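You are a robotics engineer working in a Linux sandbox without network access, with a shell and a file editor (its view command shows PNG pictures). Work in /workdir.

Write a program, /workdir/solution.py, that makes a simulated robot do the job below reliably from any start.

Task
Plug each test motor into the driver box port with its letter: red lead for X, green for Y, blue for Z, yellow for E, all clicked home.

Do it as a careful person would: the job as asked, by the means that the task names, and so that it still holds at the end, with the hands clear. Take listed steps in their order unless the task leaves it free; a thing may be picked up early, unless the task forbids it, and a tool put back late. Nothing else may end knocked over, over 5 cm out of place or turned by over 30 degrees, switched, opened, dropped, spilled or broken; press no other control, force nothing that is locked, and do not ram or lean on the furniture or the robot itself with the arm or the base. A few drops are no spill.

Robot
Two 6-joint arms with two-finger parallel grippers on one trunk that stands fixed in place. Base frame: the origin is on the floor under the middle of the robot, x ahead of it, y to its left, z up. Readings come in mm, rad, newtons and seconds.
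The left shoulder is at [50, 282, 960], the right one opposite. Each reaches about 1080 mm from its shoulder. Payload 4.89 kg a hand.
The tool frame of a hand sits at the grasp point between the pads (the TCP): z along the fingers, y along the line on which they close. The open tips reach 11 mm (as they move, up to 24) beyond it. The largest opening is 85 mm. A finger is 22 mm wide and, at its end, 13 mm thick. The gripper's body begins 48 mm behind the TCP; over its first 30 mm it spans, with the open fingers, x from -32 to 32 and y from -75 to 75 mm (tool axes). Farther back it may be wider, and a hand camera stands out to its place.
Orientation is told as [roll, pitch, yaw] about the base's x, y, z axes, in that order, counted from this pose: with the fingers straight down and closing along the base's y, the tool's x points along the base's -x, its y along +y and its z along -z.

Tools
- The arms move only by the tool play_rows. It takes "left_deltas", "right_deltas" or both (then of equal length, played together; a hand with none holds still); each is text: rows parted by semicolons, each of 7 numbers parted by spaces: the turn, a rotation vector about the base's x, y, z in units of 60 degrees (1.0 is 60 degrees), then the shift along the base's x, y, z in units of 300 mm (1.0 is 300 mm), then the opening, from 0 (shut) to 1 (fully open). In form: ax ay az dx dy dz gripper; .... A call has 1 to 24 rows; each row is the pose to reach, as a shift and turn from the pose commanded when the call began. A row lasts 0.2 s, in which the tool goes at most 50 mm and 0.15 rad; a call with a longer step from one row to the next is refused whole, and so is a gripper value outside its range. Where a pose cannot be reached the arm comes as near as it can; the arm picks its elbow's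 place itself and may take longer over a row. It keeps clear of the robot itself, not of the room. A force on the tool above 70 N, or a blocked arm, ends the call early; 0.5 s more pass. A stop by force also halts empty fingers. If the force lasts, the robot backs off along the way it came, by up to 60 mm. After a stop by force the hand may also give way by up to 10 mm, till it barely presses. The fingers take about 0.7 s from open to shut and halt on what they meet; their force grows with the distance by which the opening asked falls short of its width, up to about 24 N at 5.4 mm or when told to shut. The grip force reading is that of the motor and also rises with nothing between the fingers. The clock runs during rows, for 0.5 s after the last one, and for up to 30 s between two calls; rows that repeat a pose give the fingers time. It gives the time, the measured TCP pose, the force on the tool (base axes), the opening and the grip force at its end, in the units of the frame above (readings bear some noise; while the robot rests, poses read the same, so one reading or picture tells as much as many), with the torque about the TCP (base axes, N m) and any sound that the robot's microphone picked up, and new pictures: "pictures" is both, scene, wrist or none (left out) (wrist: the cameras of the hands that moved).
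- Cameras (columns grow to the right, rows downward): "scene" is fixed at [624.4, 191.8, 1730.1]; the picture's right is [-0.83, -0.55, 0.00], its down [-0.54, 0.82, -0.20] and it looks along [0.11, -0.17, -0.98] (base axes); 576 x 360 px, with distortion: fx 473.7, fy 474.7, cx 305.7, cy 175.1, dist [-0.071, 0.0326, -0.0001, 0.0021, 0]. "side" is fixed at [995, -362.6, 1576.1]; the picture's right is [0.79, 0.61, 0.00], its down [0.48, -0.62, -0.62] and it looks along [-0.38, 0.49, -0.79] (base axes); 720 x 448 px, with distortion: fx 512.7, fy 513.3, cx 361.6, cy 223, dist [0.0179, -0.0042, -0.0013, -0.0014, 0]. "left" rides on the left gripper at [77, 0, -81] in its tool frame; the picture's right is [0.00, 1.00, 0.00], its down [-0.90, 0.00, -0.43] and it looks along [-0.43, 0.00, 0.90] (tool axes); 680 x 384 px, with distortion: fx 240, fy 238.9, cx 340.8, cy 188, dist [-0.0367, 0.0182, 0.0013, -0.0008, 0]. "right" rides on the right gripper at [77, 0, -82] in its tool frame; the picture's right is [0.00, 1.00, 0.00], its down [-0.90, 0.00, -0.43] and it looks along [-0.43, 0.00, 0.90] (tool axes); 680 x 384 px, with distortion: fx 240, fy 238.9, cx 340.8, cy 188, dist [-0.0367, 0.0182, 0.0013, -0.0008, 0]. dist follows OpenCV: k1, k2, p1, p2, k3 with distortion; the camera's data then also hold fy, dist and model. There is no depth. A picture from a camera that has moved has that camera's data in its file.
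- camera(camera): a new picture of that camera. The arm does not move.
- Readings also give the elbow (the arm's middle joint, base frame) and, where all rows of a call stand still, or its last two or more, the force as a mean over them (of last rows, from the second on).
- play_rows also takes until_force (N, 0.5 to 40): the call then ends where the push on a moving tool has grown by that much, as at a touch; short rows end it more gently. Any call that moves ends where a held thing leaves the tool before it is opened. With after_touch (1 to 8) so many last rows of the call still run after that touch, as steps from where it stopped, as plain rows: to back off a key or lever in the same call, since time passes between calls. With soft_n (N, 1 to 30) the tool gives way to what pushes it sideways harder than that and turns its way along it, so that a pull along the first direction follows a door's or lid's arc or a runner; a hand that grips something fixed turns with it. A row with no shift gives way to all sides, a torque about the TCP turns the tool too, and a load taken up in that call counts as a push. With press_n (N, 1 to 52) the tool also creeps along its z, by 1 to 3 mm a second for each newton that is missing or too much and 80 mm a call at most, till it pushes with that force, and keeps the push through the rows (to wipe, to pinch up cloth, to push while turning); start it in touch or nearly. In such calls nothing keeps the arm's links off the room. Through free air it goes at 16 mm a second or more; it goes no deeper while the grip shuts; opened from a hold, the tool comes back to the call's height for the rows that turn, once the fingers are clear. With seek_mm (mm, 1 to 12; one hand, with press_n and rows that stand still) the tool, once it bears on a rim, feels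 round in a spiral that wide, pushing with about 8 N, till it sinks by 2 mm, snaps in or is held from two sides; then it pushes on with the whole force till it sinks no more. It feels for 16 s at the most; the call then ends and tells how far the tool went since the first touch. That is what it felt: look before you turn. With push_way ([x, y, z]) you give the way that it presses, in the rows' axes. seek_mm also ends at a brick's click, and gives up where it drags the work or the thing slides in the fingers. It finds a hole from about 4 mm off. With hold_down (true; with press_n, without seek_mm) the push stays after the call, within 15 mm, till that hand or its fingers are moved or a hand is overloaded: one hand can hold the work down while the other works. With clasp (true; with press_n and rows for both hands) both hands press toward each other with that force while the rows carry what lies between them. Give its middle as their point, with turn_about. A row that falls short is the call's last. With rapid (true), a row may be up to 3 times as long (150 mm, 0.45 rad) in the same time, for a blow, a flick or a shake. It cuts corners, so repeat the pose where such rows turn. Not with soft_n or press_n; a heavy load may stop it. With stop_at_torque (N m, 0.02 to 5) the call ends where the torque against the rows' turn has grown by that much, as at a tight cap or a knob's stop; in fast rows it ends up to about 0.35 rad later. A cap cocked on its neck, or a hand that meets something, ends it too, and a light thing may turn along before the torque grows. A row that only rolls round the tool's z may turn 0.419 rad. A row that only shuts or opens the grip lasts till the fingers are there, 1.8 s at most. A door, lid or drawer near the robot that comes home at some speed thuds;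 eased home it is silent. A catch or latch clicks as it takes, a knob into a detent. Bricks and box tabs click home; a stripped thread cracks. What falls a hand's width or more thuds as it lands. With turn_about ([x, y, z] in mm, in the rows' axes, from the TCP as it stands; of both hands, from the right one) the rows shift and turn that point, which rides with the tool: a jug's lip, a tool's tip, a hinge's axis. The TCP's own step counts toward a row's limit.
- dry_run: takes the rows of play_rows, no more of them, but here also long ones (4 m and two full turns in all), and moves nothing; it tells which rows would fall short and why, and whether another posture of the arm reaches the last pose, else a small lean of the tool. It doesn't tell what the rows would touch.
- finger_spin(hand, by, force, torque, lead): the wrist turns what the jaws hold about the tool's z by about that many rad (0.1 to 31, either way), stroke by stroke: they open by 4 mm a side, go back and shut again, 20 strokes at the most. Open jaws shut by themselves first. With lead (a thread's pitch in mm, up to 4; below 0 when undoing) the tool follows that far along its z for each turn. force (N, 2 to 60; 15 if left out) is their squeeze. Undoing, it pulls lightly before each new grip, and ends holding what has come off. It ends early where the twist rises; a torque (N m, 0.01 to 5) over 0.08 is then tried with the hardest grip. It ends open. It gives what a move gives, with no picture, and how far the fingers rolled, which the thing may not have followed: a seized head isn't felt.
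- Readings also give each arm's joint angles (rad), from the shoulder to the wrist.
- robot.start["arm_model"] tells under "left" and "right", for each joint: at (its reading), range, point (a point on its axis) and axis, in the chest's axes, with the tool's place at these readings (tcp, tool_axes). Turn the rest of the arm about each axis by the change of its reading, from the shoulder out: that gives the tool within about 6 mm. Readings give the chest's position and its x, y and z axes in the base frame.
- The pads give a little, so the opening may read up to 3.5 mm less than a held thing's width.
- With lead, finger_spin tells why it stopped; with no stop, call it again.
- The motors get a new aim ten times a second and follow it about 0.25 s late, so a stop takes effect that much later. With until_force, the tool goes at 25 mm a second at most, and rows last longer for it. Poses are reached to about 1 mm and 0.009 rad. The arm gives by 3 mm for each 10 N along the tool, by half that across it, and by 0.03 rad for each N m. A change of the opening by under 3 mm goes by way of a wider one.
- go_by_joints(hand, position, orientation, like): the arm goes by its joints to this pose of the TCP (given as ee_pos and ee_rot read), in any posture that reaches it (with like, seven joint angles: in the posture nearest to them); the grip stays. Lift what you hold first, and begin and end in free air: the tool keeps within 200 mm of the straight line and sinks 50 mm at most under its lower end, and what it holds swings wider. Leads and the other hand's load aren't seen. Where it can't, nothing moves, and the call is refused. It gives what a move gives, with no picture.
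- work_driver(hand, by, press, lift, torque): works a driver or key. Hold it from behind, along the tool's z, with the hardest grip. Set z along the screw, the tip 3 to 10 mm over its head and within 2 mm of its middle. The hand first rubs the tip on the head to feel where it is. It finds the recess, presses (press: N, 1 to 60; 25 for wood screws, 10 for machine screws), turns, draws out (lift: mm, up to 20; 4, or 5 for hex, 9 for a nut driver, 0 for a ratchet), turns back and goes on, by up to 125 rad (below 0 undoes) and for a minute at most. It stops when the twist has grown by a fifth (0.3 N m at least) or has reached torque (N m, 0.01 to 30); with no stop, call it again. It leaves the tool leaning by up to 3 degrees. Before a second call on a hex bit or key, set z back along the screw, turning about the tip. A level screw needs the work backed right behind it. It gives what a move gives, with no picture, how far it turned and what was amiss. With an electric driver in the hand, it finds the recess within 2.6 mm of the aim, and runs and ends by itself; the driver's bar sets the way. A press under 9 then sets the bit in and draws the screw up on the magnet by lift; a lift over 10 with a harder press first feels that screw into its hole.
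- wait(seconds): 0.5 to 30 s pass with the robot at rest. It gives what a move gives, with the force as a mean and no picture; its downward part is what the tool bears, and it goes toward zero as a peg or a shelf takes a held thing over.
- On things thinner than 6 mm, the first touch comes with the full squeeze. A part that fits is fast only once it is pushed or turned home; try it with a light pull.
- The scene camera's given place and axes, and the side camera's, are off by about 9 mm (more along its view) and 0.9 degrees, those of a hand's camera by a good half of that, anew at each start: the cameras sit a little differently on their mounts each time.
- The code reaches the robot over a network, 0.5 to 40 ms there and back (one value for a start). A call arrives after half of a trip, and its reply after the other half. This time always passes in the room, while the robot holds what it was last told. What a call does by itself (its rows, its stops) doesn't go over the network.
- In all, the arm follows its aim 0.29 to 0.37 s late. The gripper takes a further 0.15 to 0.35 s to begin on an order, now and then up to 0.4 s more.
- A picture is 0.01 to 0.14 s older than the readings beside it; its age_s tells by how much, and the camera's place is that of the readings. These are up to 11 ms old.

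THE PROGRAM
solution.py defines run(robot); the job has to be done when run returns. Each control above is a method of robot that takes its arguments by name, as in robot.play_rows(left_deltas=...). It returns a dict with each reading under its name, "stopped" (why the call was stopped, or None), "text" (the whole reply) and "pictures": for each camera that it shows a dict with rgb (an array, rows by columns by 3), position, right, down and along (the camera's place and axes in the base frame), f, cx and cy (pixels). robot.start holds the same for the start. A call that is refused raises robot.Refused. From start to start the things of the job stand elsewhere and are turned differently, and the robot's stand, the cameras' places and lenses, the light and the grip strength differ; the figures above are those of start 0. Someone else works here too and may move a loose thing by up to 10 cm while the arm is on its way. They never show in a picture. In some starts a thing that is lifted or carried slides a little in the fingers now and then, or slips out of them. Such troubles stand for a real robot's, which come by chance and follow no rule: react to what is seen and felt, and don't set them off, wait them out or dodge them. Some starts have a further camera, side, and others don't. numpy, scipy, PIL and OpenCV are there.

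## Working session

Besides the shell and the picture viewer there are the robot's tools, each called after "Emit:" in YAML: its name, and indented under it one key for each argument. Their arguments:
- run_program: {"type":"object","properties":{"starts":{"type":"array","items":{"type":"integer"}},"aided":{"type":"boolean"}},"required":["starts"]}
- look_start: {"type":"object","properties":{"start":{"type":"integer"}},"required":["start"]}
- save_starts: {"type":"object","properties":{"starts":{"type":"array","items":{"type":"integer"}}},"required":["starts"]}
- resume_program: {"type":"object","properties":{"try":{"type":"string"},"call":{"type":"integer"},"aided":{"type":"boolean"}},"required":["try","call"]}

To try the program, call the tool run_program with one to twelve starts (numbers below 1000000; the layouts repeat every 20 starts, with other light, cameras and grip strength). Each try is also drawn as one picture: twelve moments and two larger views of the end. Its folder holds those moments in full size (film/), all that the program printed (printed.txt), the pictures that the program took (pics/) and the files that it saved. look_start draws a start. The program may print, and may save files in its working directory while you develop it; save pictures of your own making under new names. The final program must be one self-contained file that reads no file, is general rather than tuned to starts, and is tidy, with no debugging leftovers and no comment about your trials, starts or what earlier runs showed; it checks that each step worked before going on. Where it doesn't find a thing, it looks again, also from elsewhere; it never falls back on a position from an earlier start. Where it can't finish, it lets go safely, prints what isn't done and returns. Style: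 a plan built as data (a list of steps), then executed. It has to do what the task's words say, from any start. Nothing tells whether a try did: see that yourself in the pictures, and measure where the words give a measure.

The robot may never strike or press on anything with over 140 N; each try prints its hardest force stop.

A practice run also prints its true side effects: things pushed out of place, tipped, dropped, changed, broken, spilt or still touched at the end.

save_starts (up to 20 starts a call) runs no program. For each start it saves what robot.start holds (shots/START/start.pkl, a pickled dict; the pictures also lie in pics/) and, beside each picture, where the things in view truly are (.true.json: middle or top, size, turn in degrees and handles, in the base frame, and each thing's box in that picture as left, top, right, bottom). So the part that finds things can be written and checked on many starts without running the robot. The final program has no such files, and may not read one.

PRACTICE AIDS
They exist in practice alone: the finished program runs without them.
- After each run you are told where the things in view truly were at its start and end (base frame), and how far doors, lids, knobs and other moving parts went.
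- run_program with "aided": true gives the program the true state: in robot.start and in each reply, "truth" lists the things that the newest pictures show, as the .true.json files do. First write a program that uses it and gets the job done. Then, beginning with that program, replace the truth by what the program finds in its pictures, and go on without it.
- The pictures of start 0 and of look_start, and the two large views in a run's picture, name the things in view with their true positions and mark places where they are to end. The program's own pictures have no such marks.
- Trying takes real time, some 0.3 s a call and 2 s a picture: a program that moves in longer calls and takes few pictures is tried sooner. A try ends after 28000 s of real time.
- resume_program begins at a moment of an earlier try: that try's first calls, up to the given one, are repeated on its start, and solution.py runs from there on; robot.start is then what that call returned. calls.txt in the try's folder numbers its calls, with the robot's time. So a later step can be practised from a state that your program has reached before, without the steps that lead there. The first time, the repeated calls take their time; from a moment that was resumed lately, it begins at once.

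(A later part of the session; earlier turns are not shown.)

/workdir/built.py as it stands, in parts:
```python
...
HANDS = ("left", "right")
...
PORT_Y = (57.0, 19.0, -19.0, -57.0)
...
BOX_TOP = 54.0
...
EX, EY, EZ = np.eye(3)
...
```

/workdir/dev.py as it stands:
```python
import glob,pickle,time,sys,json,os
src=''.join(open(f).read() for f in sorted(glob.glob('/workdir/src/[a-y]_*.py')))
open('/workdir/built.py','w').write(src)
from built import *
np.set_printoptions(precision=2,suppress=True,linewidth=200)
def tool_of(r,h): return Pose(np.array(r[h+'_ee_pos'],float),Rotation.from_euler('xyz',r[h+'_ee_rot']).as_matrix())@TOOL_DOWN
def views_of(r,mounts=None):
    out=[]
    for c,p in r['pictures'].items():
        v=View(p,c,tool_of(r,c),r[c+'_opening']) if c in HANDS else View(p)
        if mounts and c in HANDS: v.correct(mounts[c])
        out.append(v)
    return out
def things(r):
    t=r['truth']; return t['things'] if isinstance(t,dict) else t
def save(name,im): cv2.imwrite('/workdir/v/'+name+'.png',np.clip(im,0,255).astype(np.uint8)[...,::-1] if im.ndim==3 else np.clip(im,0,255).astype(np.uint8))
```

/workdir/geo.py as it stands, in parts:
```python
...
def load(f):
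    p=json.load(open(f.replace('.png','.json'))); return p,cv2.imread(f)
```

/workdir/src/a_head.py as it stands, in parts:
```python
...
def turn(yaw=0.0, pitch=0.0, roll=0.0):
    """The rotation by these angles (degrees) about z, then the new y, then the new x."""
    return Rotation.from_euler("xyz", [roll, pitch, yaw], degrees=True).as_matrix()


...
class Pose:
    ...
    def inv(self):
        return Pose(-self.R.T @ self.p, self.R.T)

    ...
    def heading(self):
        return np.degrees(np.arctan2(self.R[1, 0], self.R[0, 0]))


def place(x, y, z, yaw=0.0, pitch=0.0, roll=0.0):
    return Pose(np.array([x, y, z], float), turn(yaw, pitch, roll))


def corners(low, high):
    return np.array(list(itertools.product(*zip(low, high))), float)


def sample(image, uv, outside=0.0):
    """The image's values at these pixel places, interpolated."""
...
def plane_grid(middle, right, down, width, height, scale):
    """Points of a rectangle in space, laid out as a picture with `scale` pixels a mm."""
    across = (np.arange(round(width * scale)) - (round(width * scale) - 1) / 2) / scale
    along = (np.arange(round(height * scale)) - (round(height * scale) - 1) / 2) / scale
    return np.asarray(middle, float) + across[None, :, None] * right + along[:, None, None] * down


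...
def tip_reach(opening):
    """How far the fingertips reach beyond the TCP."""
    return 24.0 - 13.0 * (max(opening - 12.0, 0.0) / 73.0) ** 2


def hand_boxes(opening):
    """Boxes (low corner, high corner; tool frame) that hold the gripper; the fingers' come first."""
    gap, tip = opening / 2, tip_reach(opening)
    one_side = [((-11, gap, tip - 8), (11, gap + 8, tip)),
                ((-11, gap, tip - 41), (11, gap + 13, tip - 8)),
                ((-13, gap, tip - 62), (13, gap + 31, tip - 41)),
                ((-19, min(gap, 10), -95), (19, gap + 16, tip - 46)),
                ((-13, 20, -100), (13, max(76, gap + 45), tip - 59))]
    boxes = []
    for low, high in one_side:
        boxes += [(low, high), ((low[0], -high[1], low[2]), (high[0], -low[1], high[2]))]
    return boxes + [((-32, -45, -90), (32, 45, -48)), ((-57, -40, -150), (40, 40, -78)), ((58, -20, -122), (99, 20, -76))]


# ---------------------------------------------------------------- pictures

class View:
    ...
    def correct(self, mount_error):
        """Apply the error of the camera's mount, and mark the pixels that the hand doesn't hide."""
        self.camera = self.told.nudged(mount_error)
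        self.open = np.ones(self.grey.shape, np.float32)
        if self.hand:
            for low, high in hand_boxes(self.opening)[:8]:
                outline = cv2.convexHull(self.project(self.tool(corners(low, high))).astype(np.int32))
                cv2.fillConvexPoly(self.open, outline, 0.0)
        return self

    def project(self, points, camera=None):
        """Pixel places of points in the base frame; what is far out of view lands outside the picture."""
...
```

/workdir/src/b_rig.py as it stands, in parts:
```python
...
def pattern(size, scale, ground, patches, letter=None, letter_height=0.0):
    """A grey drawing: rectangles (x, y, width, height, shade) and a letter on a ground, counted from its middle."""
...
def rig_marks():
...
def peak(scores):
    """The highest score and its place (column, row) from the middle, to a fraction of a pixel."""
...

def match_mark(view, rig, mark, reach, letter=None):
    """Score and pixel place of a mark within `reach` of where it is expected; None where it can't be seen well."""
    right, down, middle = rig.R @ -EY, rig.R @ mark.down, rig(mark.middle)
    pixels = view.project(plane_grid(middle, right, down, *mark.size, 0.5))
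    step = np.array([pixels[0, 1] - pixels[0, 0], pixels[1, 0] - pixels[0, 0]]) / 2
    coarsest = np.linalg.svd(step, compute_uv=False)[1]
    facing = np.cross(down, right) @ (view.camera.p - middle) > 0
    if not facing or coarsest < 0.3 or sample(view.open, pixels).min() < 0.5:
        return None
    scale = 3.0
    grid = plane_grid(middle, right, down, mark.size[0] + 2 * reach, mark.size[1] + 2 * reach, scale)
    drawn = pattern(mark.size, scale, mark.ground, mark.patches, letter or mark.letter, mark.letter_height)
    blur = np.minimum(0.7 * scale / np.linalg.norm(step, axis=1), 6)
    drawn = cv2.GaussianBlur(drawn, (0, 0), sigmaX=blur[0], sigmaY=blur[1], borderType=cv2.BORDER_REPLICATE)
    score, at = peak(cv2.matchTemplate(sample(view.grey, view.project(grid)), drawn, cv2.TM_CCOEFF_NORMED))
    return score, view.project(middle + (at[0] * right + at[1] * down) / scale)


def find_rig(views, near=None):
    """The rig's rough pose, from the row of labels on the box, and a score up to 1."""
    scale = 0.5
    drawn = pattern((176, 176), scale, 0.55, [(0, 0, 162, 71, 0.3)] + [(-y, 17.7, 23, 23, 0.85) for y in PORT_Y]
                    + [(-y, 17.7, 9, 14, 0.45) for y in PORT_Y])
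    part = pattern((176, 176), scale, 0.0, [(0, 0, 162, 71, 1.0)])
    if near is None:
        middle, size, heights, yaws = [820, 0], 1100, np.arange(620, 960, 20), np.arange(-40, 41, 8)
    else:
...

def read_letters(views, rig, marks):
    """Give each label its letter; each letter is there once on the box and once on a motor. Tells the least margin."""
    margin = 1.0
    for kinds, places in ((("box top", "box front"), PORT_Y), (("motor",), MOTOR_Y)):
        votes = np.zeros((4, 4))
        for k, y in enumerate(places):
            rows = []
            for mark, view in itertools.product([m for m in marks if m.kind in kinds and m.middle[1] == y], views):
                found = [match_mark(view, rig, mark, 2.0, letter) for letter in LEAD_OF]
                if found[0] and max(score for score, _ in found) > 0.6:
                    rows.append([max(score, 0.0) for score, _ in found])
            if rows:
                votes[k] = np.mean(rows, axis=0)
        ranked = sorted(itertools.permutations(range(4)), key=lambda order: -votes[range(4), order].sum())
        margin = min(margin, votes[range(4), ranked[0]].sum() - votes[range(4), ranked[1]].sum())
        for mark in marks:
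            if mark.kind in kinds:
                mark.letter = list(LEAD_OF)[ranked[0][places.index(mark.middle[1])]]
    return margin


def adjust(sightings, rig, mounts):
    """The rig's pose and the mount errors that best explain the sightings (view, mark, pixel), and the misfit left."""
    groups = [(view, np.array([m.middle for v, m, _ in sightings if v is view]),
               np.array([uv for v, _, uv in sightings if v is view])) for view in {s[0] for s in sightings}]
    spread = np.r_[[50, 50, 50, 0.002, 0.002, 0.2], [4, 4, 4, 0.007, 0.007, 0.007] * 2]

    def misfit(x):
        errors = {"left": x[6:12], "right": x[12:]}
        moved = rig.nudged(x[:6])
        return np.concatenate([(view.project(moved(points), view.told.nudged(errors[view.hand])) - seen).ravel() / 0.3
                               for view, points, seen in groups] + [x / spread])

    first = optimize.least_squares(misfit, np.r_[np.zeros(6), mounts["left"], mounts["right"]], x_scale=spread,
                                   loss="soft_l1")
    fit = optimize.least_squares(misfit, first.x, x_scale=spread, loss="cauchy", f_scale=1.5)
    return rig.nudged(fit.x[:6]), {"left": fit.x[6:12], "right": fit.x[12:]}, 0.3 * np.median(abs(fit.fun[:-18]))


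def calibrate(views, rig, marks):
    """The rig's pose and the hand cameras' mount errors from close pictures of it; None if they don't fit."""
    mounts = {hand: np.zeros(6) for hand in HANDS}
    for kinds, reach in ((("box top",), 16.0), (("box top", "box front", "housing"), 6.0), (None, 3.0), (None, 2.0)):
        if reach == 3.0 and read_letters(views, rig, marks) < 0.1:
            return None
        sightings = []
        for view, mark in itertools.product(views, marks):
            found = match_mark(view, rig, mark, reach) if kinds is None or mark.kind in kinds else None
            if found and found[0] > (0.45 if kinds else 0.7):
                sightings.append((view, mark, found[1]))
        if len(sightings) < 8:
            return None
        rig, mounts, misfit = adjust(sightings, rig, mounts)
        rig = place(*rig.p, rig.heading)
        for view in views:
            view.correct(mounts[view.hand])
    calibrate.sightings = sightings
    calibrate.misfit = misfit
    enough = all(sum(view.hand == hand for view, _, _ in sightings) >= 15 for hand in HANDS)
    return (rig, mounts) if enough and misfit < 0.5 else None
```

```bash
cd /workdir; python3 - <<'EOF'
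s=open('src/b_rig.py').read()
a=s.index('def find_rig'); b=s.index('def read_letters')
s=s[:a]+'''def spot_box(view):
    """The best match for the row of labels on the box in one picture: score, the row's middle and its heading."""
    scale, level = 0.6, view.camera.p[2] - 250.0 if view.hand else 800.0
    size = 900 if view.hand else 1100
    middle = np.r_[view.camera.p[:2] + view.camera.R[:2, 2] * 300 if view.hand else [850, 0], level]
    flat = sample(view.grey, view.project(plane_grid(middle, -EY, -EX, size, size, scale)), view.grey.mean())
    best = (-1.0, None, None)
    for yaw in range(-36, 37, 6):
        spin = cv2.getRotationMatrix2D(((len(flat) - 1) / 2,) * 2, -yaw, 1.0)
        turned = cv2.warpAffine(flat, spin, flat.shape, borderValue=float(flat.mean()))
        for zoom in 1.06 ** (np.arange(-10, 10) if view.hand else np.arange(-3, 4)):
            drawn = pattern((160, 40), scale * zoom, 0.3, [(y, 0, w, h, shade) for y in PORT_Y
                                                           for w, h, shade in ((23, 23, 1.0), (11, 16, 0.6))])
            score, at = peak(cv2.matchTemplate(turned, drawn, cv2.TM_CCOEFF_NORMED))
            if score > best[0]:
                seen = middle + turn(yaw) @ np.array([-at[1], -at[0], 0]) / scale
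                best = (score, view.camera.p + (seen - view.camera.p) / zoom, yaw)
    return best


def find_rig(views):
    """The rig's rough pose, where the cameras' sight lines to the box meet; None if no two of them agree."""
    spots = [(view, *spot_box(view)) for view in views]
    spots = sorted((s for s in spots if s[1] > 0.6), key=lambda s: -s[1])
    for pair in itertools.combinations(spots, 2):
        weights = []
        for view, _, point, _ in pair:
            line = (point - view.camera.p) / np.linalg.norm(point - view.camera.p)
            weights.append(np.eye(3) - 0.99 * np.outer(line, line))
        meet = np.linalg.solve(sum(weights), sum(w @ s[2] for w, s in zip(weights, pair)))
        if all(np.sqrt((meet - s[2]) @ w @ (meet - s[2])) < 20 for w, s in zip(weights, pair)):
            return place(*meet, np.mean([s[3] for s in pair])) @ place(-17.8, 0, -BOX_TOP)
    return None


'''+s[b:]
open('src/b_rig.py','w').write(s)
EOF
cat > t1.py <<'EOF'
from dev import *
for i in range(20):
    s=pickle.load(open(f'shots/{i}/start.pkl','rb')); t=time.time()
    V=views_of(s); S=[spot_box(v) for v in V]; t=time.time()-t
    import built
    built.spot_box=lambda v: S[V.index(v)]
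    a=find_rig(V); b=find_rig(V[:3])
    print(i,np.array([x[0] for x in S]),a and a.p.round(),a and round(a.heading),round(t,1),'| no side',b and b.p.round(),flush=True)
EOF
timeout 500 python3 t1.py
```

```text
Traceback (most recent call last):
  File "/workdir/t1.py", line 4, in <module>
    V=views_of(s); S=[spot_box(v) for v in V]; t=time.time()-t
                      ~~~~~~~~^^^
  File "/workdir/built.py", line 251, in spot_box
    flat = sample(view.grey, view.project(plane_grid(middle, -EY, -EX, size, size, scale)), view.grey.mean())
  File "/workdir/built.py", line 89, in sample
    values = cv2.remap(image, grid, None, cv2.INTER_LINEAR, borderValue=(outside,) * 4)
cv2.error: OpenCV(4.12.0) :-1: error: (-5:Bad argument) in function 'remap'
> Overload resolution failed:
>  - Scalar value for argument 'borderValue' is not numeric
>  - Scalar value for argument 'borderValue' is not numeric
```

```bash
cd /workdir; sed -i 's/borderValue=(outside,) \* 4/borderValue=(float(outside),) * 4/' src/a_head.py; sed -i 's/^    V=views_of(s); S=/    import importlib,built; V=views_of(s); S=/' t1.py; timeout 500 python3 t1.py
```

```text
0 [0.87 0.64 0.61 0.78] [888.  60. 749.] 0 5.7 | no side [878.  63. 757.]
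1 [0.88 0.54 0.48 0.88] [894.  79. 742.] 0 6.2 | no side None
2 [0.86 0.53 0.48 0.89] [831. 120. 750.] 0 6.4 | no side None
3 [0.8  0.52 0.54 0.9 ] [835.  85. 739.] 0 6.2 | no side None
4 [0.85 0.53 0.56 0.82] [888. 120. 751.] 0 7.7 | no side None
5 [0.82 0.55 0.83 0.85] [879.  66. 752.] 0 8.1 | no side [901.  64. 746.]
6 [0.85 0.53 0.79 0.87] [845.  72. 748.] 0 7.0 | no side [849.  66. 731.]
7 [0.79 0.53 0.54 0.88] [844. 160. 700.] 0 7.8 | no side None
8 [0.83 0.55 0.58 0.86] [886.  75. 738.] 0 8.1 | no side None
9 [0.79 0.55 0.68 0.88] [897.  67. 746.] 0 8.5 | no side [894.  67. 743.]
10 [0.85 0.55 0.54 0.83] [842.  75. 732.] 0 7.7 | no side None
11 [0.85 0.57 0.67 0.86] [883.  66. 736.] 0 8.1 | no side [889.  78. 722.]
12 [0.82 0.56 0.51 0.89] [890.  83. 727.] 0 9.1 | no side None
13 [0.86 0.58 0.88 0.86] [855.  59. 725.] 0 6.7 | no side [855.  59. 725.]
14 [0.86 0.53 0.59 0.85] [843. 108. 754.] 0 5.8 | no side None
15 [0.86 0.51 0.9  0.83] [899.  69. 739.] 0 6.2 | no side [899.  69. 739.]
16 [0.79 0.53 0.55 0.9 ] [887. 136. 726.] 0 6.3 | no side None
17 [0.86 0.49 0.74 0.8 ] [852. 111. 722.] 0 5.8 | no side [848. 110. 727.]
18 [0.84 0.51 0.84 0.8 ] [897.  60. 729.] 0 6.6 | no side [897.  60. 729.]
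19 [0.81 0.53 0.51 0.89] [831. 120. 742.] 0 5.8 | no side None
```

```bash
cd /workdir; cat > t2.py <<'EOF'
from dev import *
for d in sorted(glob.glob('runs/006*')):
    rec=pickle.load(open(d+'/rec.pkl','rb')); t=time.time()
    V=[v for r in rec if r['tag']=='cal' for v in views_of(r)]
    rig=find_rig(V[:2]); print(d,rec[0]['rig'],rig.p,rig.heading,round(time.time()-t,1))
    marks=rig_marks(); out=calibrate(V,rig,marks); rig,mounts=out
    print(rig.p,round(rig.heading,2),{h:np.r_[m[:3],np.degrees(m[3:])] for h,m in mounts.items()},len(calibrate.sightings),round(calibrate.misfit,3),[m.letter for m in marks if m.kind in('motor','box top')],round(read_letters(V,rig,marks),2),round(time.time()-t,1))
    pickle.dump((rig,mounts),open(d+'/cal.pkl','wb'))
    # free triangulation of each mark
    res={}
    for m in marks:
        S=[(v,uv) for v,mm,uv in calibrate.sightings if mm is m]
        if len(S)<3: continue
        f=optimize.least_squares(lambda x:np.concatenate([v.project(rig(m.middle+x))-uv for v,uv in S]),np.zeros(3))
        res.setdefault(m.kind,[]).append(f.x)
    for k,x in res.items(): print('   ',k,len(x),np.mean(x,0),np.std(x,0))
    print('   per view',[np.mean([uv-v.project(rig(m.middle)) for vv,m,uv in calibrate.sightings if vv is v],0) for v in V])
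EOF
timeout 550 python3 t2.py
```

```text
runs/006_start21 [888.  70. 740.] [888.36  68.39 746.1 ] 0.0 4.0Traceback (most recent call last):
  File "/workdir/t2.py", line 6, in <module>
    marks=rig_marks(); out=calibrate(V,rig,marks); rig,mounts=out
                                                   ^^^^^^^^^^
TypeError: cannot unpack non-iterable NoneType object
```

```bash
cd /workdir; cat > t3.py <<'EOF'
from dev import *
rec=pickle.load(open('runs/006_start21/rec.pkl','rb'))
V=[v for r in rec if r['tag']=='cal' for v in views_of(r)]
rig=place(888,70,740); marks=rig_marks(); out=[]
for v in V:
    im=(v.rgb*(0.6+0.4*v.open[...,None])*1.3).clip(0,255).astype(np.uint8)
    for m in marks:
        f=match_mark(v,rig,m,8.0)
        if f: cv2.circle(im,tuple(int(a) for a in f[1]),2,(0,255,0) if f[0]>0.45 else (255,0,0),-1)
    out.append(im)
save('a',np.vstack([np.hstack(out[j:j+2]) for j in range(0,8,2)]))
EOF
timeout 550 python3 t3.py
```

```text
(no output)
```

View /workdir/v/a.png

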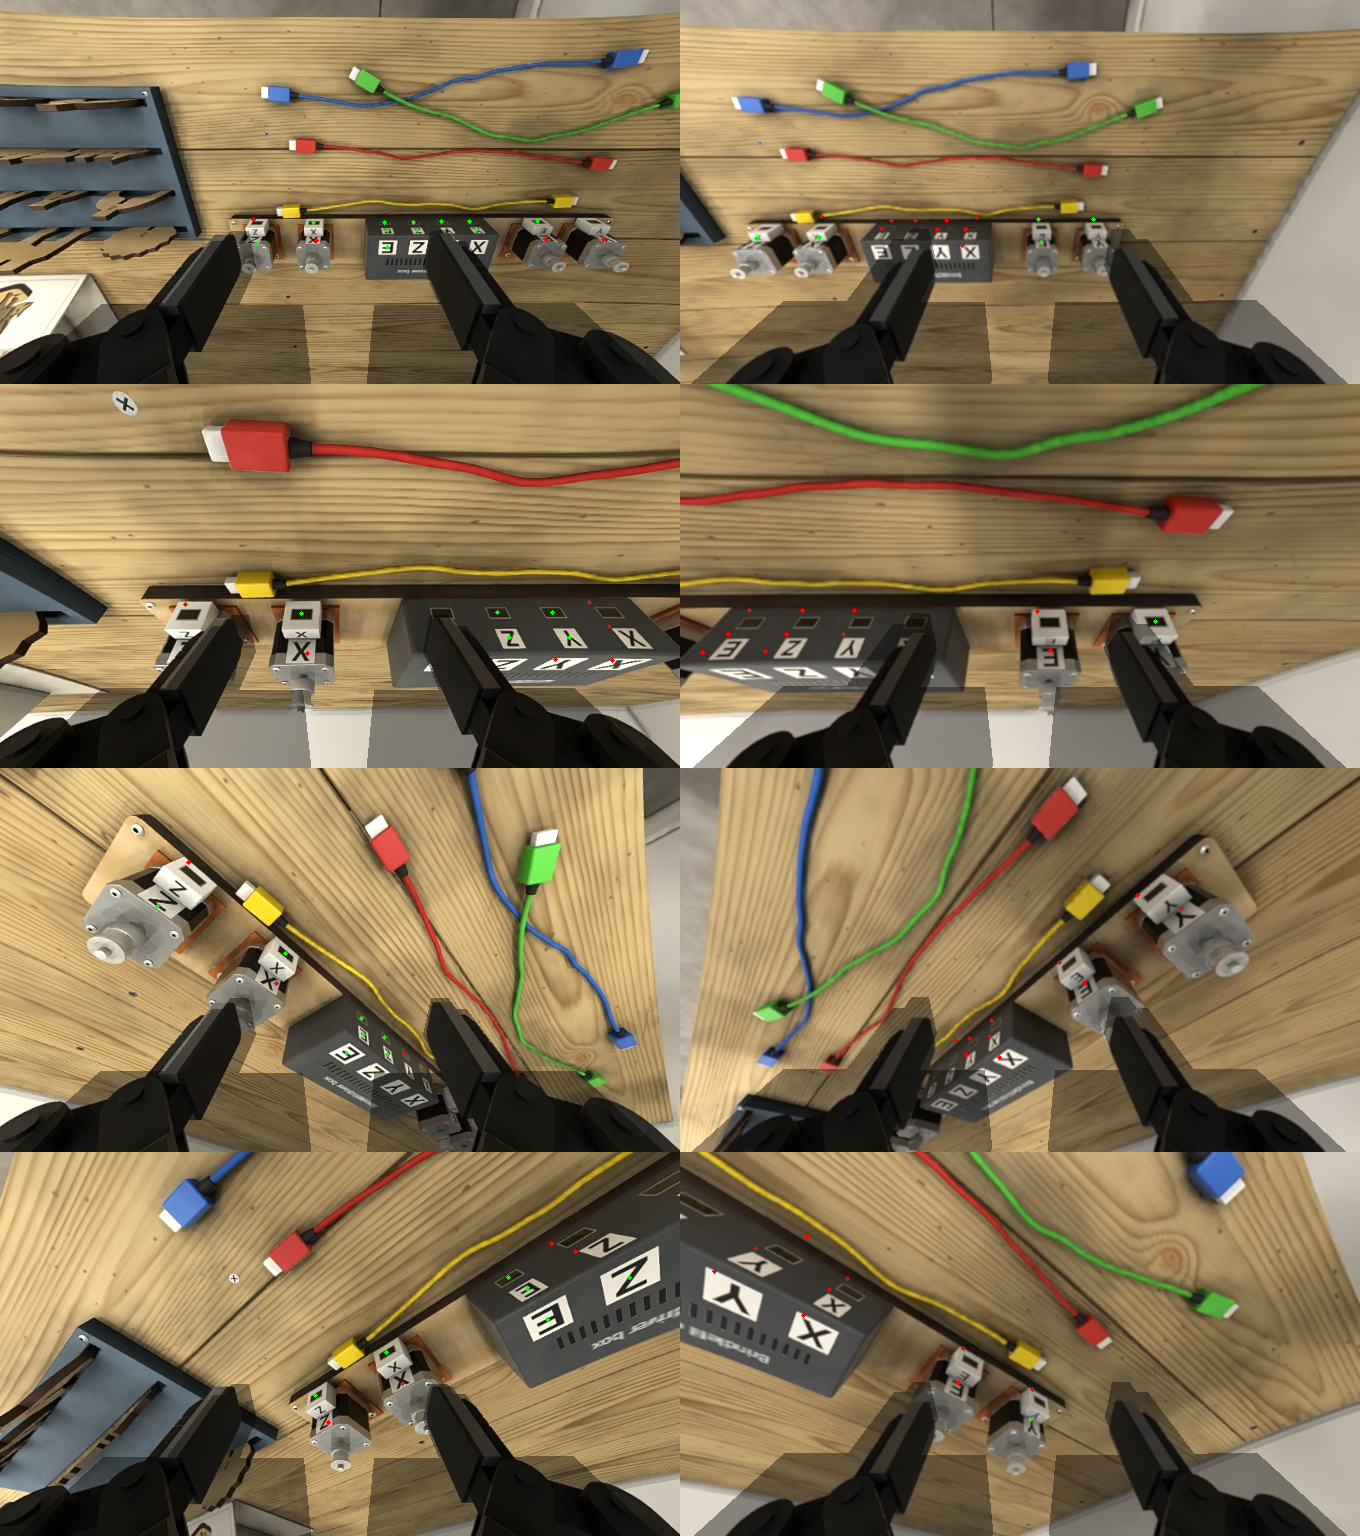

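```bash
cd /workdir; python3 - <<'EOF'
s=open('src/b_rig.py').read()
a=s.index('def match_mark'); b=s.index('def spot_box')
s=s[:a]+'''def mark_scores(view, rig, mark, reach, scale, letter=None):
    """How well a mark matches at each place within `reach` of where it is expected; None if it can't be seen well."""
    right, down, middle = rig.R @ -EY, rig.R @ mark.down, rig(mark.middle)
    pixels = view.project(plane_grid(middle, right, down, *mark.size, 0.5))
    step = np.array([pixels[0, 1] - pixels[0, 0], pixels[1, 0] - pixels[0, 0]]) / 2
    facing = np.cross(down, right) @ (view.camera.p - middle) > 0
    if not facing or np.linalg.svd(step, compute_uv=False)[1] < 0.3 or sample(view.open, pixels).min() < 0.5:
        return None
    grid = plane_grid(middle, right, down, mark.size[0] + 2 * reach, mark.size[1] + 2 * reach, scale)
    drawn = pattern(mark.size, scale, mark.ground, mark.patches, letter or mark.letter, mark.letter_height)
    blur = np.minimum(0.7 / np.linalg.norm(step, axis=1), 2) * scale
    drawn = cv2.GaussianBlur(drawn, (0, 0), sigmaX=blur[0], sigmaY=blur[1], borderType=cv2.BORDER_REPLICATE)
    return cv2.matchTemplate(sample(view.grey, view.project(grid)), drawn, cv2.TM_CCOEFF_NORMED)


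def match_mark(view, rig, mark, reach, letter=None):
    """The score and pixel place of a mark near where it is expected."""
    scores = mark_scores(view, rig, mark, reach, 3.0, letter)
    if scores is None:
        return -1.0, None
    score, at = peak(scores)
    return score, view.project(rig(mark.middle + (at[0] * -EY + at[1] * mark.down) / 3.0))


def match_box(view, rig, marks):
    """Sightings of the box's marks, matched all together, for a camera that may be well off its told place."""
    shifts = np.array(list(itertools.product(np.arange(-16, 16.1, 1.0), repeat=3)))
    eye, seen, rows = rig.inv()(view.camera.p), [], []
    for mark in marks:
        scores = mark_scores(view, rig, mark, 36.0, 1.0) if mark.middle[1] in PORT_Y else None
        if scores is not None:
            normal, lines = np.cross(mark.down, EY), mark.middle + shifts - eye
            off = eye + lines * ((mark.middle - eye) @ normal / (lines @ normal))[:, None] - mark.middle
            rows.append(sample(scores, np.c_[off @ -EY, off @ mark.down] + 36.0))
            seen.append(mark)
    if len(seen) < 4:
        return []
    best = np.argmax((np.maximum(rows, 0) ** 2).sum(axis=0))
    found = [(view, m, view.project(rig(m.middle + shifts[best]))) for m, row in zip(seen, rows) if row[best] > 0.45]
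    return found if len(found) >= 4 else []


'''+s[b:]
s=s.replace("if found[0] and max(score for score, _ in found) > 0.6:","if max(score for score, _ in found) > 0.6:")
a=s.index('    for kinds, reach in ((("box top",)'); b=s.index('        if len(sightings) < 8')
s=s[:a]+'''    for stage, reach in enumerate((None, 6.0, 3.0, 2.0)):
        if stage == 2 and read_letters(views, rig, marks) < 0.1:
            return None
        if stage == 0:
            sightings = [sighting for view in views for sighting in match_box(view, rig, marks)]
        else:
            known = [mark for mark in marks if mark.patches or mark.letter]
            found = [(view, mark, *match_mark(view, rig, mark, reach)) for view in views for mark in known]
            sightings = [(view, mark, uv) for view, mark, score, uv in found if score > (0.5 if stage == 1 else 0.7)]
'''+s[b:]
s=s.replace("[4, 4, 4, 0.007, 0.007, 0.007] * 2","[5, 5, 5, 0.008, 0.008, 0.008] * 2")
open('src/b_rig.py','w').write(s)
s=open('src/a_head.py').read()
a=s.index('def hand_boxes'); b=s.index('# ---------------------------------------------------------------- pictures')
s=s[:a]+'''def finger_parts(opening):
    """The corners (tool frame) of each finger's pad, back, knuckle and inner link."""
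    gap, tip = opening / 2, tip_reach(opening)
    parts = [corners((-11, gap, tip - 8), (11, gap + 8, tip)),
             corners((-11, gap, tip - 41), (11, gap + 13, tip - 8)),
             corners((-13, gap, tip - 62), (13, gap + 31, tip - 41)),
             np.vstack([corners((-17, gap, tip - 46), (17, gap + 15, tip - 46))[::2],
                        corners((-19, 6, -92), (19, 21, -92))[::2]])]
    return parts + [part * [1, -1, 1] for part in parts]


'''+s[b:]
s=s.replace('''            for low, high in hand_boxes(self.opening)[:8]:
                outline = cv2.convexHull(self.project(self.tool(corners(low, high))).astype(np.int32))
''','''            for part in finger_parts(self.opening):
                outline = cv2.convexHull(np.round(self.project(self.tool(part))).astype(np.int32))
''')
open('src/a_head.py','w').write(s)
EOF
timeout 550 python3 t2.py
```

```text
runs/006_start21 [888.  70. 740.] [888.36  68.39 746.1 ] 0.0 6.0Traceback (most recent call last):
  File "/workdir/t2.py", line 6, in <module>
    marks=rig_marks(); out=calibrate(V,rig,marks); rig,mounts=out
                                                   ^^^^^^^^^^
TypeError: cannot unpack non-iterable NoneType object
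```

```bash
cd /workdir; cat > t3.py <<'EOF'
from dev import *
rec=pickle.load(open('runs/006_start21/rec.pkl','rb'))
V=[v for r in rec if r['tag']=='cal' for v in views_of(r)]
rig=place(888.4,68.4,746); marks=rig_marks(); mounts={h:np.zeros(6) for h in HANDS}
S=[match_box(v,rig,marks) for v in V]; print([len(s) for s in S]); S=sum(S,[])
for reach in (6,3,2):
    rig,mounts,mis=adjust(S,rig,mounts); print(rig.p,rig.heading,mounts,mis,len(S))
    rig=place(*rig.p,rig.heading)
    for v in V: v.correct(mounts[v.hand])
    if reach==3: print(read_letters(V,rig,marks),[m.letter for m in marks])
    F=[(v,m,*match_mark(v,rig,m,reach)) for v in V for m in marks if m.patches or m.letter]
    for k in ('box top','box front','port','motor','housing'): print(k,np.array([f[2] for f in F if f[1].kind==k and f[3] is not None]))
    S=[(v,m,uv) for v,m,s,uv in F if s>0.5]
EOF
timeout 550 python3 t3.py
```

```text
[8, 7, 8, 8, 9, 10, 6, 6]
[888.3   70.6  740.79] 0.3057973550513462 {'left': array([-2.58, -5.96,  3.37,  0.  ,  0.02,  0.  ]), 'right': array([ 0.87,  3.39, 10.07,  0.  ,  0.01,  0.  ])} 0.1314538804467702 62
box top [0.74 0.67 0.82 0.69 0.74 0.74 0.73 0.71 0.78 0.74 0.67 0.8  0.85 0.81 0.78 0.69 0.63 0.73 0.77]
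box front [0.8  0.81 0.75 0.88 0.89 0.86 0.83 0.76 0.81 0.75 0.86 0.84 0.8  0.85 0.8  0.77 0.86 0.89 0.85 0.82 0.76 0.73 0.82 0.85]
port [0.87 0.77 0.82 0.71 0.65 0.61 0.72 0.74 0.97 0.95 0.96 0.93 0.92 0.91 0.34 0.55 0.77 0.65 0.79 0.45 0.95 0.96 0.93 0.91]
motor []
housing [0.98 0.99 0.99 0.98 0.98 0.93 0.94 1.   0.99 0.99 0.99 0.99 1.   0.98 0.98 0.99 0.99 0.97 0.98]
[887.73  69.78 740.75] -0.021650038891585798 {'left': array([-2.04, -5.21,  2.54,  0.  ,  0.01,  0.  ]), 'right': array([ 2.16,  3.44, 10.14,  0.  ,  0.01,  0.  ])} 0.12647932202278866 84
0.0 ['X', 'X', None, 'Y', 'Y', None, 'Z', 'Z', None, 'E', 'E', None, 'Y', None, 'X', None, 'Z', None, 'E', None]
box top [0.96 0.97 0.93 0.95 0.9  0.84 0.97 0.97 0.95 0.95 0.96 0.97 0.95 0.94 0.93 0.93 0.96 0.96]
box front [0.95 0.96 0.92 0.97 0.97 0.95 0.93 0.95 0.97 0.94 0.97 0.93 0.92 0.96 0.95 0.94 0.93 0.94 0.88 0.82 0.93 0.93 0.96 0.97]
port [0.86 0.76 0.82 0.71 0.65 0.61 0.72 0.75 0.95 0.96 0.96 0.93 0.92 0.91 0.32 0.52 0.76 0.64 0.79 0.45 0.94 0.95 0.93 0.92]
motor [ 0.76 -1.   -1.   -1.    0.83 -1.   -1.    0.31 -1.   -1.   -1.   -1.    0.74 -1.   -1.   -1.    0.76 -1.  ]
housing [0.98 0.99 1.   0.98 0.98 0.93 0.94 1.   0.99 0.99 0.99 0.99 0.99 0.98 0.98 0.99 0.99 0.98 0.99]
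[887.72  69.74 740.6 ] -0.04103798604430515 {'left': array([-2.11, -5.35,  2.61,  0.  ,  0.01,  0.  ]), 'right': array([ 2.23,  3.26, 10.37,  0.  ,  0.01,  0.  ])} 0.12405353942996555 87
box top [0.96 0.97 0.93 0.95 0.9  0.84 0.97 0.97 0.95 0.95 0.96 0.97 0.95 0.94 0.93 0.93 0.96 0.96]
box front [ 0.95  0.96  0.92  0.97  0.97  0.95  0.93  0.95  0.96  0.94  0.97  0.93  0.92 -1.    0.95  0.94  0.93  0.94  0.88  0.82  0.93  0.93  0.96  0.97]
port [ 0.86  0.76  0.82  0.71  0.65  0.61  0.72  0.75  0.95  0.96  0.96  0.93  0.92  0.91 -1.    0.52  0.76  0.64  0.78  0.44  0.94  0.95  0.93  0.92]
motor [-1.    0.43 -1.   -1.   -1.   -1.   -1.   -1.   -1.   -1.   -1.   -1.    0.74 -1.   -1.   -1.   -1.   -1.  ]
housing [0.98 0.99 0.99 0.98 0.98 0.93 0.94 1.   0.99 0.99 0.99 0.99 0.99 0.98 0.98 0.99 0.99 0.98 0.99]
```

```bash
cd /workdir; ls; wc -l src/*; cat src/a_head.py
```

```text
ba0.py
built.py
dev.py
e0.npy
explib.py
geo.py
meas0.py
meas1.py
meas2.py
pics
runs
shots
solution.py
src
start0
t1.py
t2.py
t3.py
v
  160 src/a_head.py
  202 src/b_rig.py
  362 total
"""Plug four test motors into their driver box ports with the leads of their colours.

The rig is found in the pictures, its letters are read, and both hand cameras are calibrated on it. The job is then a
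list of steps, one for each socket. Lengths are in mm. The rig's frame has its origin on the table under the middle of
the box's front, x into the sockets, y to the left and z up. A plug's frame has its origin in the middle of its
coloured body, x toward its nose and z through a broad side.
"""
import itertools
from dataclasses import dataclass, field

import cv2
import numpy as np
from scipy import ndimage, optimize
from scipy.spatial.transform import Rotation

LEAD_OF = {"X": "red", "Y": "green", "Z": "blue", "E": "yellow"}
HANDS = ("left", "right")
SIDE = {"left": 1, "right": -1}

# The rig.
PORT_Y = (57.0, 19.0, -19.0, -57.0)
MOTOR_Y = (225.0, 150.0, -150.0, -225.0)
SOCKET_Z = 25.3
BOX_TOP = 54.0

# A lead.
BODY = np.array([12.0, 8.0, 6.0])  # half sizes
NOSE_TIP = 20.0
BOOT_END = -20.0
CABLE_LENGTH = 330.0

EX, EY, EZ = np.eye(3)


# ---------------------------------------------------------------- geometry

def turn(yaw=0.0, pitch=0.0, roll=0.0):
    """The rotation by these angles (degrees) about z, then the new y, then the new x."""
    return Rotation.from_euler("xyz", [roll, pitch, yaw], degrees=True).as_matrix()


def wrap(degrees):
    return (degrees + 180.0) % 360.0 - 180.0


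@dataclass
class Pose:
    p: np.ndarray
    R: np.ndarray

    def __matmul__(self, other):
        return Pose(self.p + self.R @ other.p, self.R @ other.R)

    def __call__(self, points):
        return np.asarray(points, float) @ self.R.T + self.p

    def inv(self):
        return Pose(-self.R.T @ self.p, self.R.T)

    def shifted(self, by):
        return Pose(self.p + by, self.R)

    def nudged(self, step):
        """This pose after a small shift (step[:3]) and turn (step[3:], rad) in its own axes."""
        return self @ Pose(np.asarray(step[:3], float), cv2.Rodrigues(np.asarray(step[3:], float))[0])

    def step_to(self, other):
        """The step for which nudged gives the other pose."""
        return np.r_[self.R.T @ (other.p - self.p), cv2.Rodrigues(self.R.T @ other.R)[0].ravel()]

    @property
    def heading(self):
        return np.degrees(np.arctan2(self.R[1, 0], self.R[0, 0]))


def place(x, y, z, yaw=0.0, pitch=0.0, roll=0.0):
    return Pose(np.array([x, y, z], float), turn(yaw, pitch, roll))


def corners(low, high):
    return np.array(list(itertools.product(*zip(low, high))), float)


def sample(image, uv, outside=0.0):
    """The image's values at these pixel places, interpolated."""
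    flat = np.ascontiguousarray(uv, np.float32).reshape(-1, 2)
    pad = -len(flat) % 1024
    grid = np.vstack([flat, np.zeros((pad, 2), np.float32)]).reshape(-1, 1024, 2)
    values = cv2.remap(image, grid, None, cv2.INTER_LINEAR, borderValue=(float(outside),) * 4)
    return values.reshape(-1, *image.shape[2:])[:len(flat)].reshape(uv.shape[:-1] + image.shape[2:])


def plane_grid(middle, right, down, width, height, scale):
    """Points of a rectangle in space, laid out as a picture with `scale` pixels a mm."""
    across = (np.arange(round(width * scale)) - (round(width * scale) - 1) / 2) / scale
    along = (np.arange(round(height * scale)) - (round(height * scale) - 1) / 2) / scale
    return np.asarray(middle, float) + across[None, :, None] * right + along[:, None, None] * down


# ---------------------------------------------------------------- the hand's shape and reach

TOOL_DOWN = Pose(np.zeros(3), np.diag([-1.0, 1.0, -1.0]))
FINGER_HALF_WIDTH = 11.0


def tip_reach(opening):
    """How far the fingertips reach beyond the TCP."""
    return 24.0 - 13.0 * (max(opening - 12.0, 0.0) / 73.0) ** 2


def finger_parts(opening):
    """The corners (tool frame) of each finger's pad, back, knuckle and inner link."""
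    gap, tip = opening / 2, tip_reach(opening)
    parts = [corners((-11, gap, tip - 8), (11, gap + 8, tip)),
             corners((-11, gap, tip - 41), (11, gap + 13, tip - 8)),
             corners((-13, gap, tip - 62), (13, gap + 31, tip - 41)),
             np.vstack([corners((-17, gap, tip - 46), (17, gap + 15, tip - 46))[::2],
                        corners((-19, 6, -92), (19, 21, -92))[::2]])]
    return parts + [part * [1, -1, 1] for part in parts]


# ---------------------------------------------------------------- pictures

class View:
    """One picture with its camera. A hand's picture also knows the tool's pose and the opening."""

    def __init__(self, picture, hand=None, tool=None, opening=None):
        self.rgb = np.asarray(picture["rgb"], np.float32)
        self.grey = self.rgb.mean(axis=2)
        u, _, vt = np.linalg.svd(np.array([picture["right"], picture["down"], picture["along"]], float).T)
        self.told = self.camera = Pose(np.array(picture["position"], float), u @ vt)
        self.focus = np.array([picture["f"], picture.get("fy", picture["f"])], float)
        self.centre = np.array([picture["cx"], picture["cy"]], float)
        self.dist = np.array(picture.get("dist", np.zeros(5)), float)
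        self.hand, self.tool, self.opening = hand, tool, opening
        self.cache = {}
        self.correct(np.zeros(6))

    def correct(self, mount_error):
        """Apply the error of the camera's mount, and mark the pixels that the hand doesn't hide."""
        self.camera = self.told.nudged(mount_error)
        self.open = np.ones(self.grey.shape, np.float32)
        if self.hand:
            for part in finger_parts(self.opening):
                outline = cv2.convexHull(np.round(self.project(self.tool(part))).astype(np.int32))
                cv2.fillConvexPoly(self.open, outline, 0.0)
        return self

    def project(self, points, camera=None):
        """Pixel places of points in the base frame; what is far out of view lands outside the picture."""
        camera = camera or self.camera
        local = (points - camera.p) @ camera.R
        depth = np.maximum(local[..., 2], 1.0)
        x, y = local[..., 0] / depth, local[..., 1] / depth
        k1, k2, p1, p2, k3 = self.dist
        r2 = np.minimum(x * x + y * y, 3.0)
        radial = 1 + r2 * (k1 + r2 * (k2 + r2 * k3))
        bent = np.stack([x * radial + 2 * p1 * x * y + p2 * (r2 + 2 * x * x),
                         y * radial + 2 * p2 * x * y + p1 * (r2 + 2 * y * y)], axis=-1)
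        return np.clip(bent * self.focus + self.centre, -3000, 3000)
```

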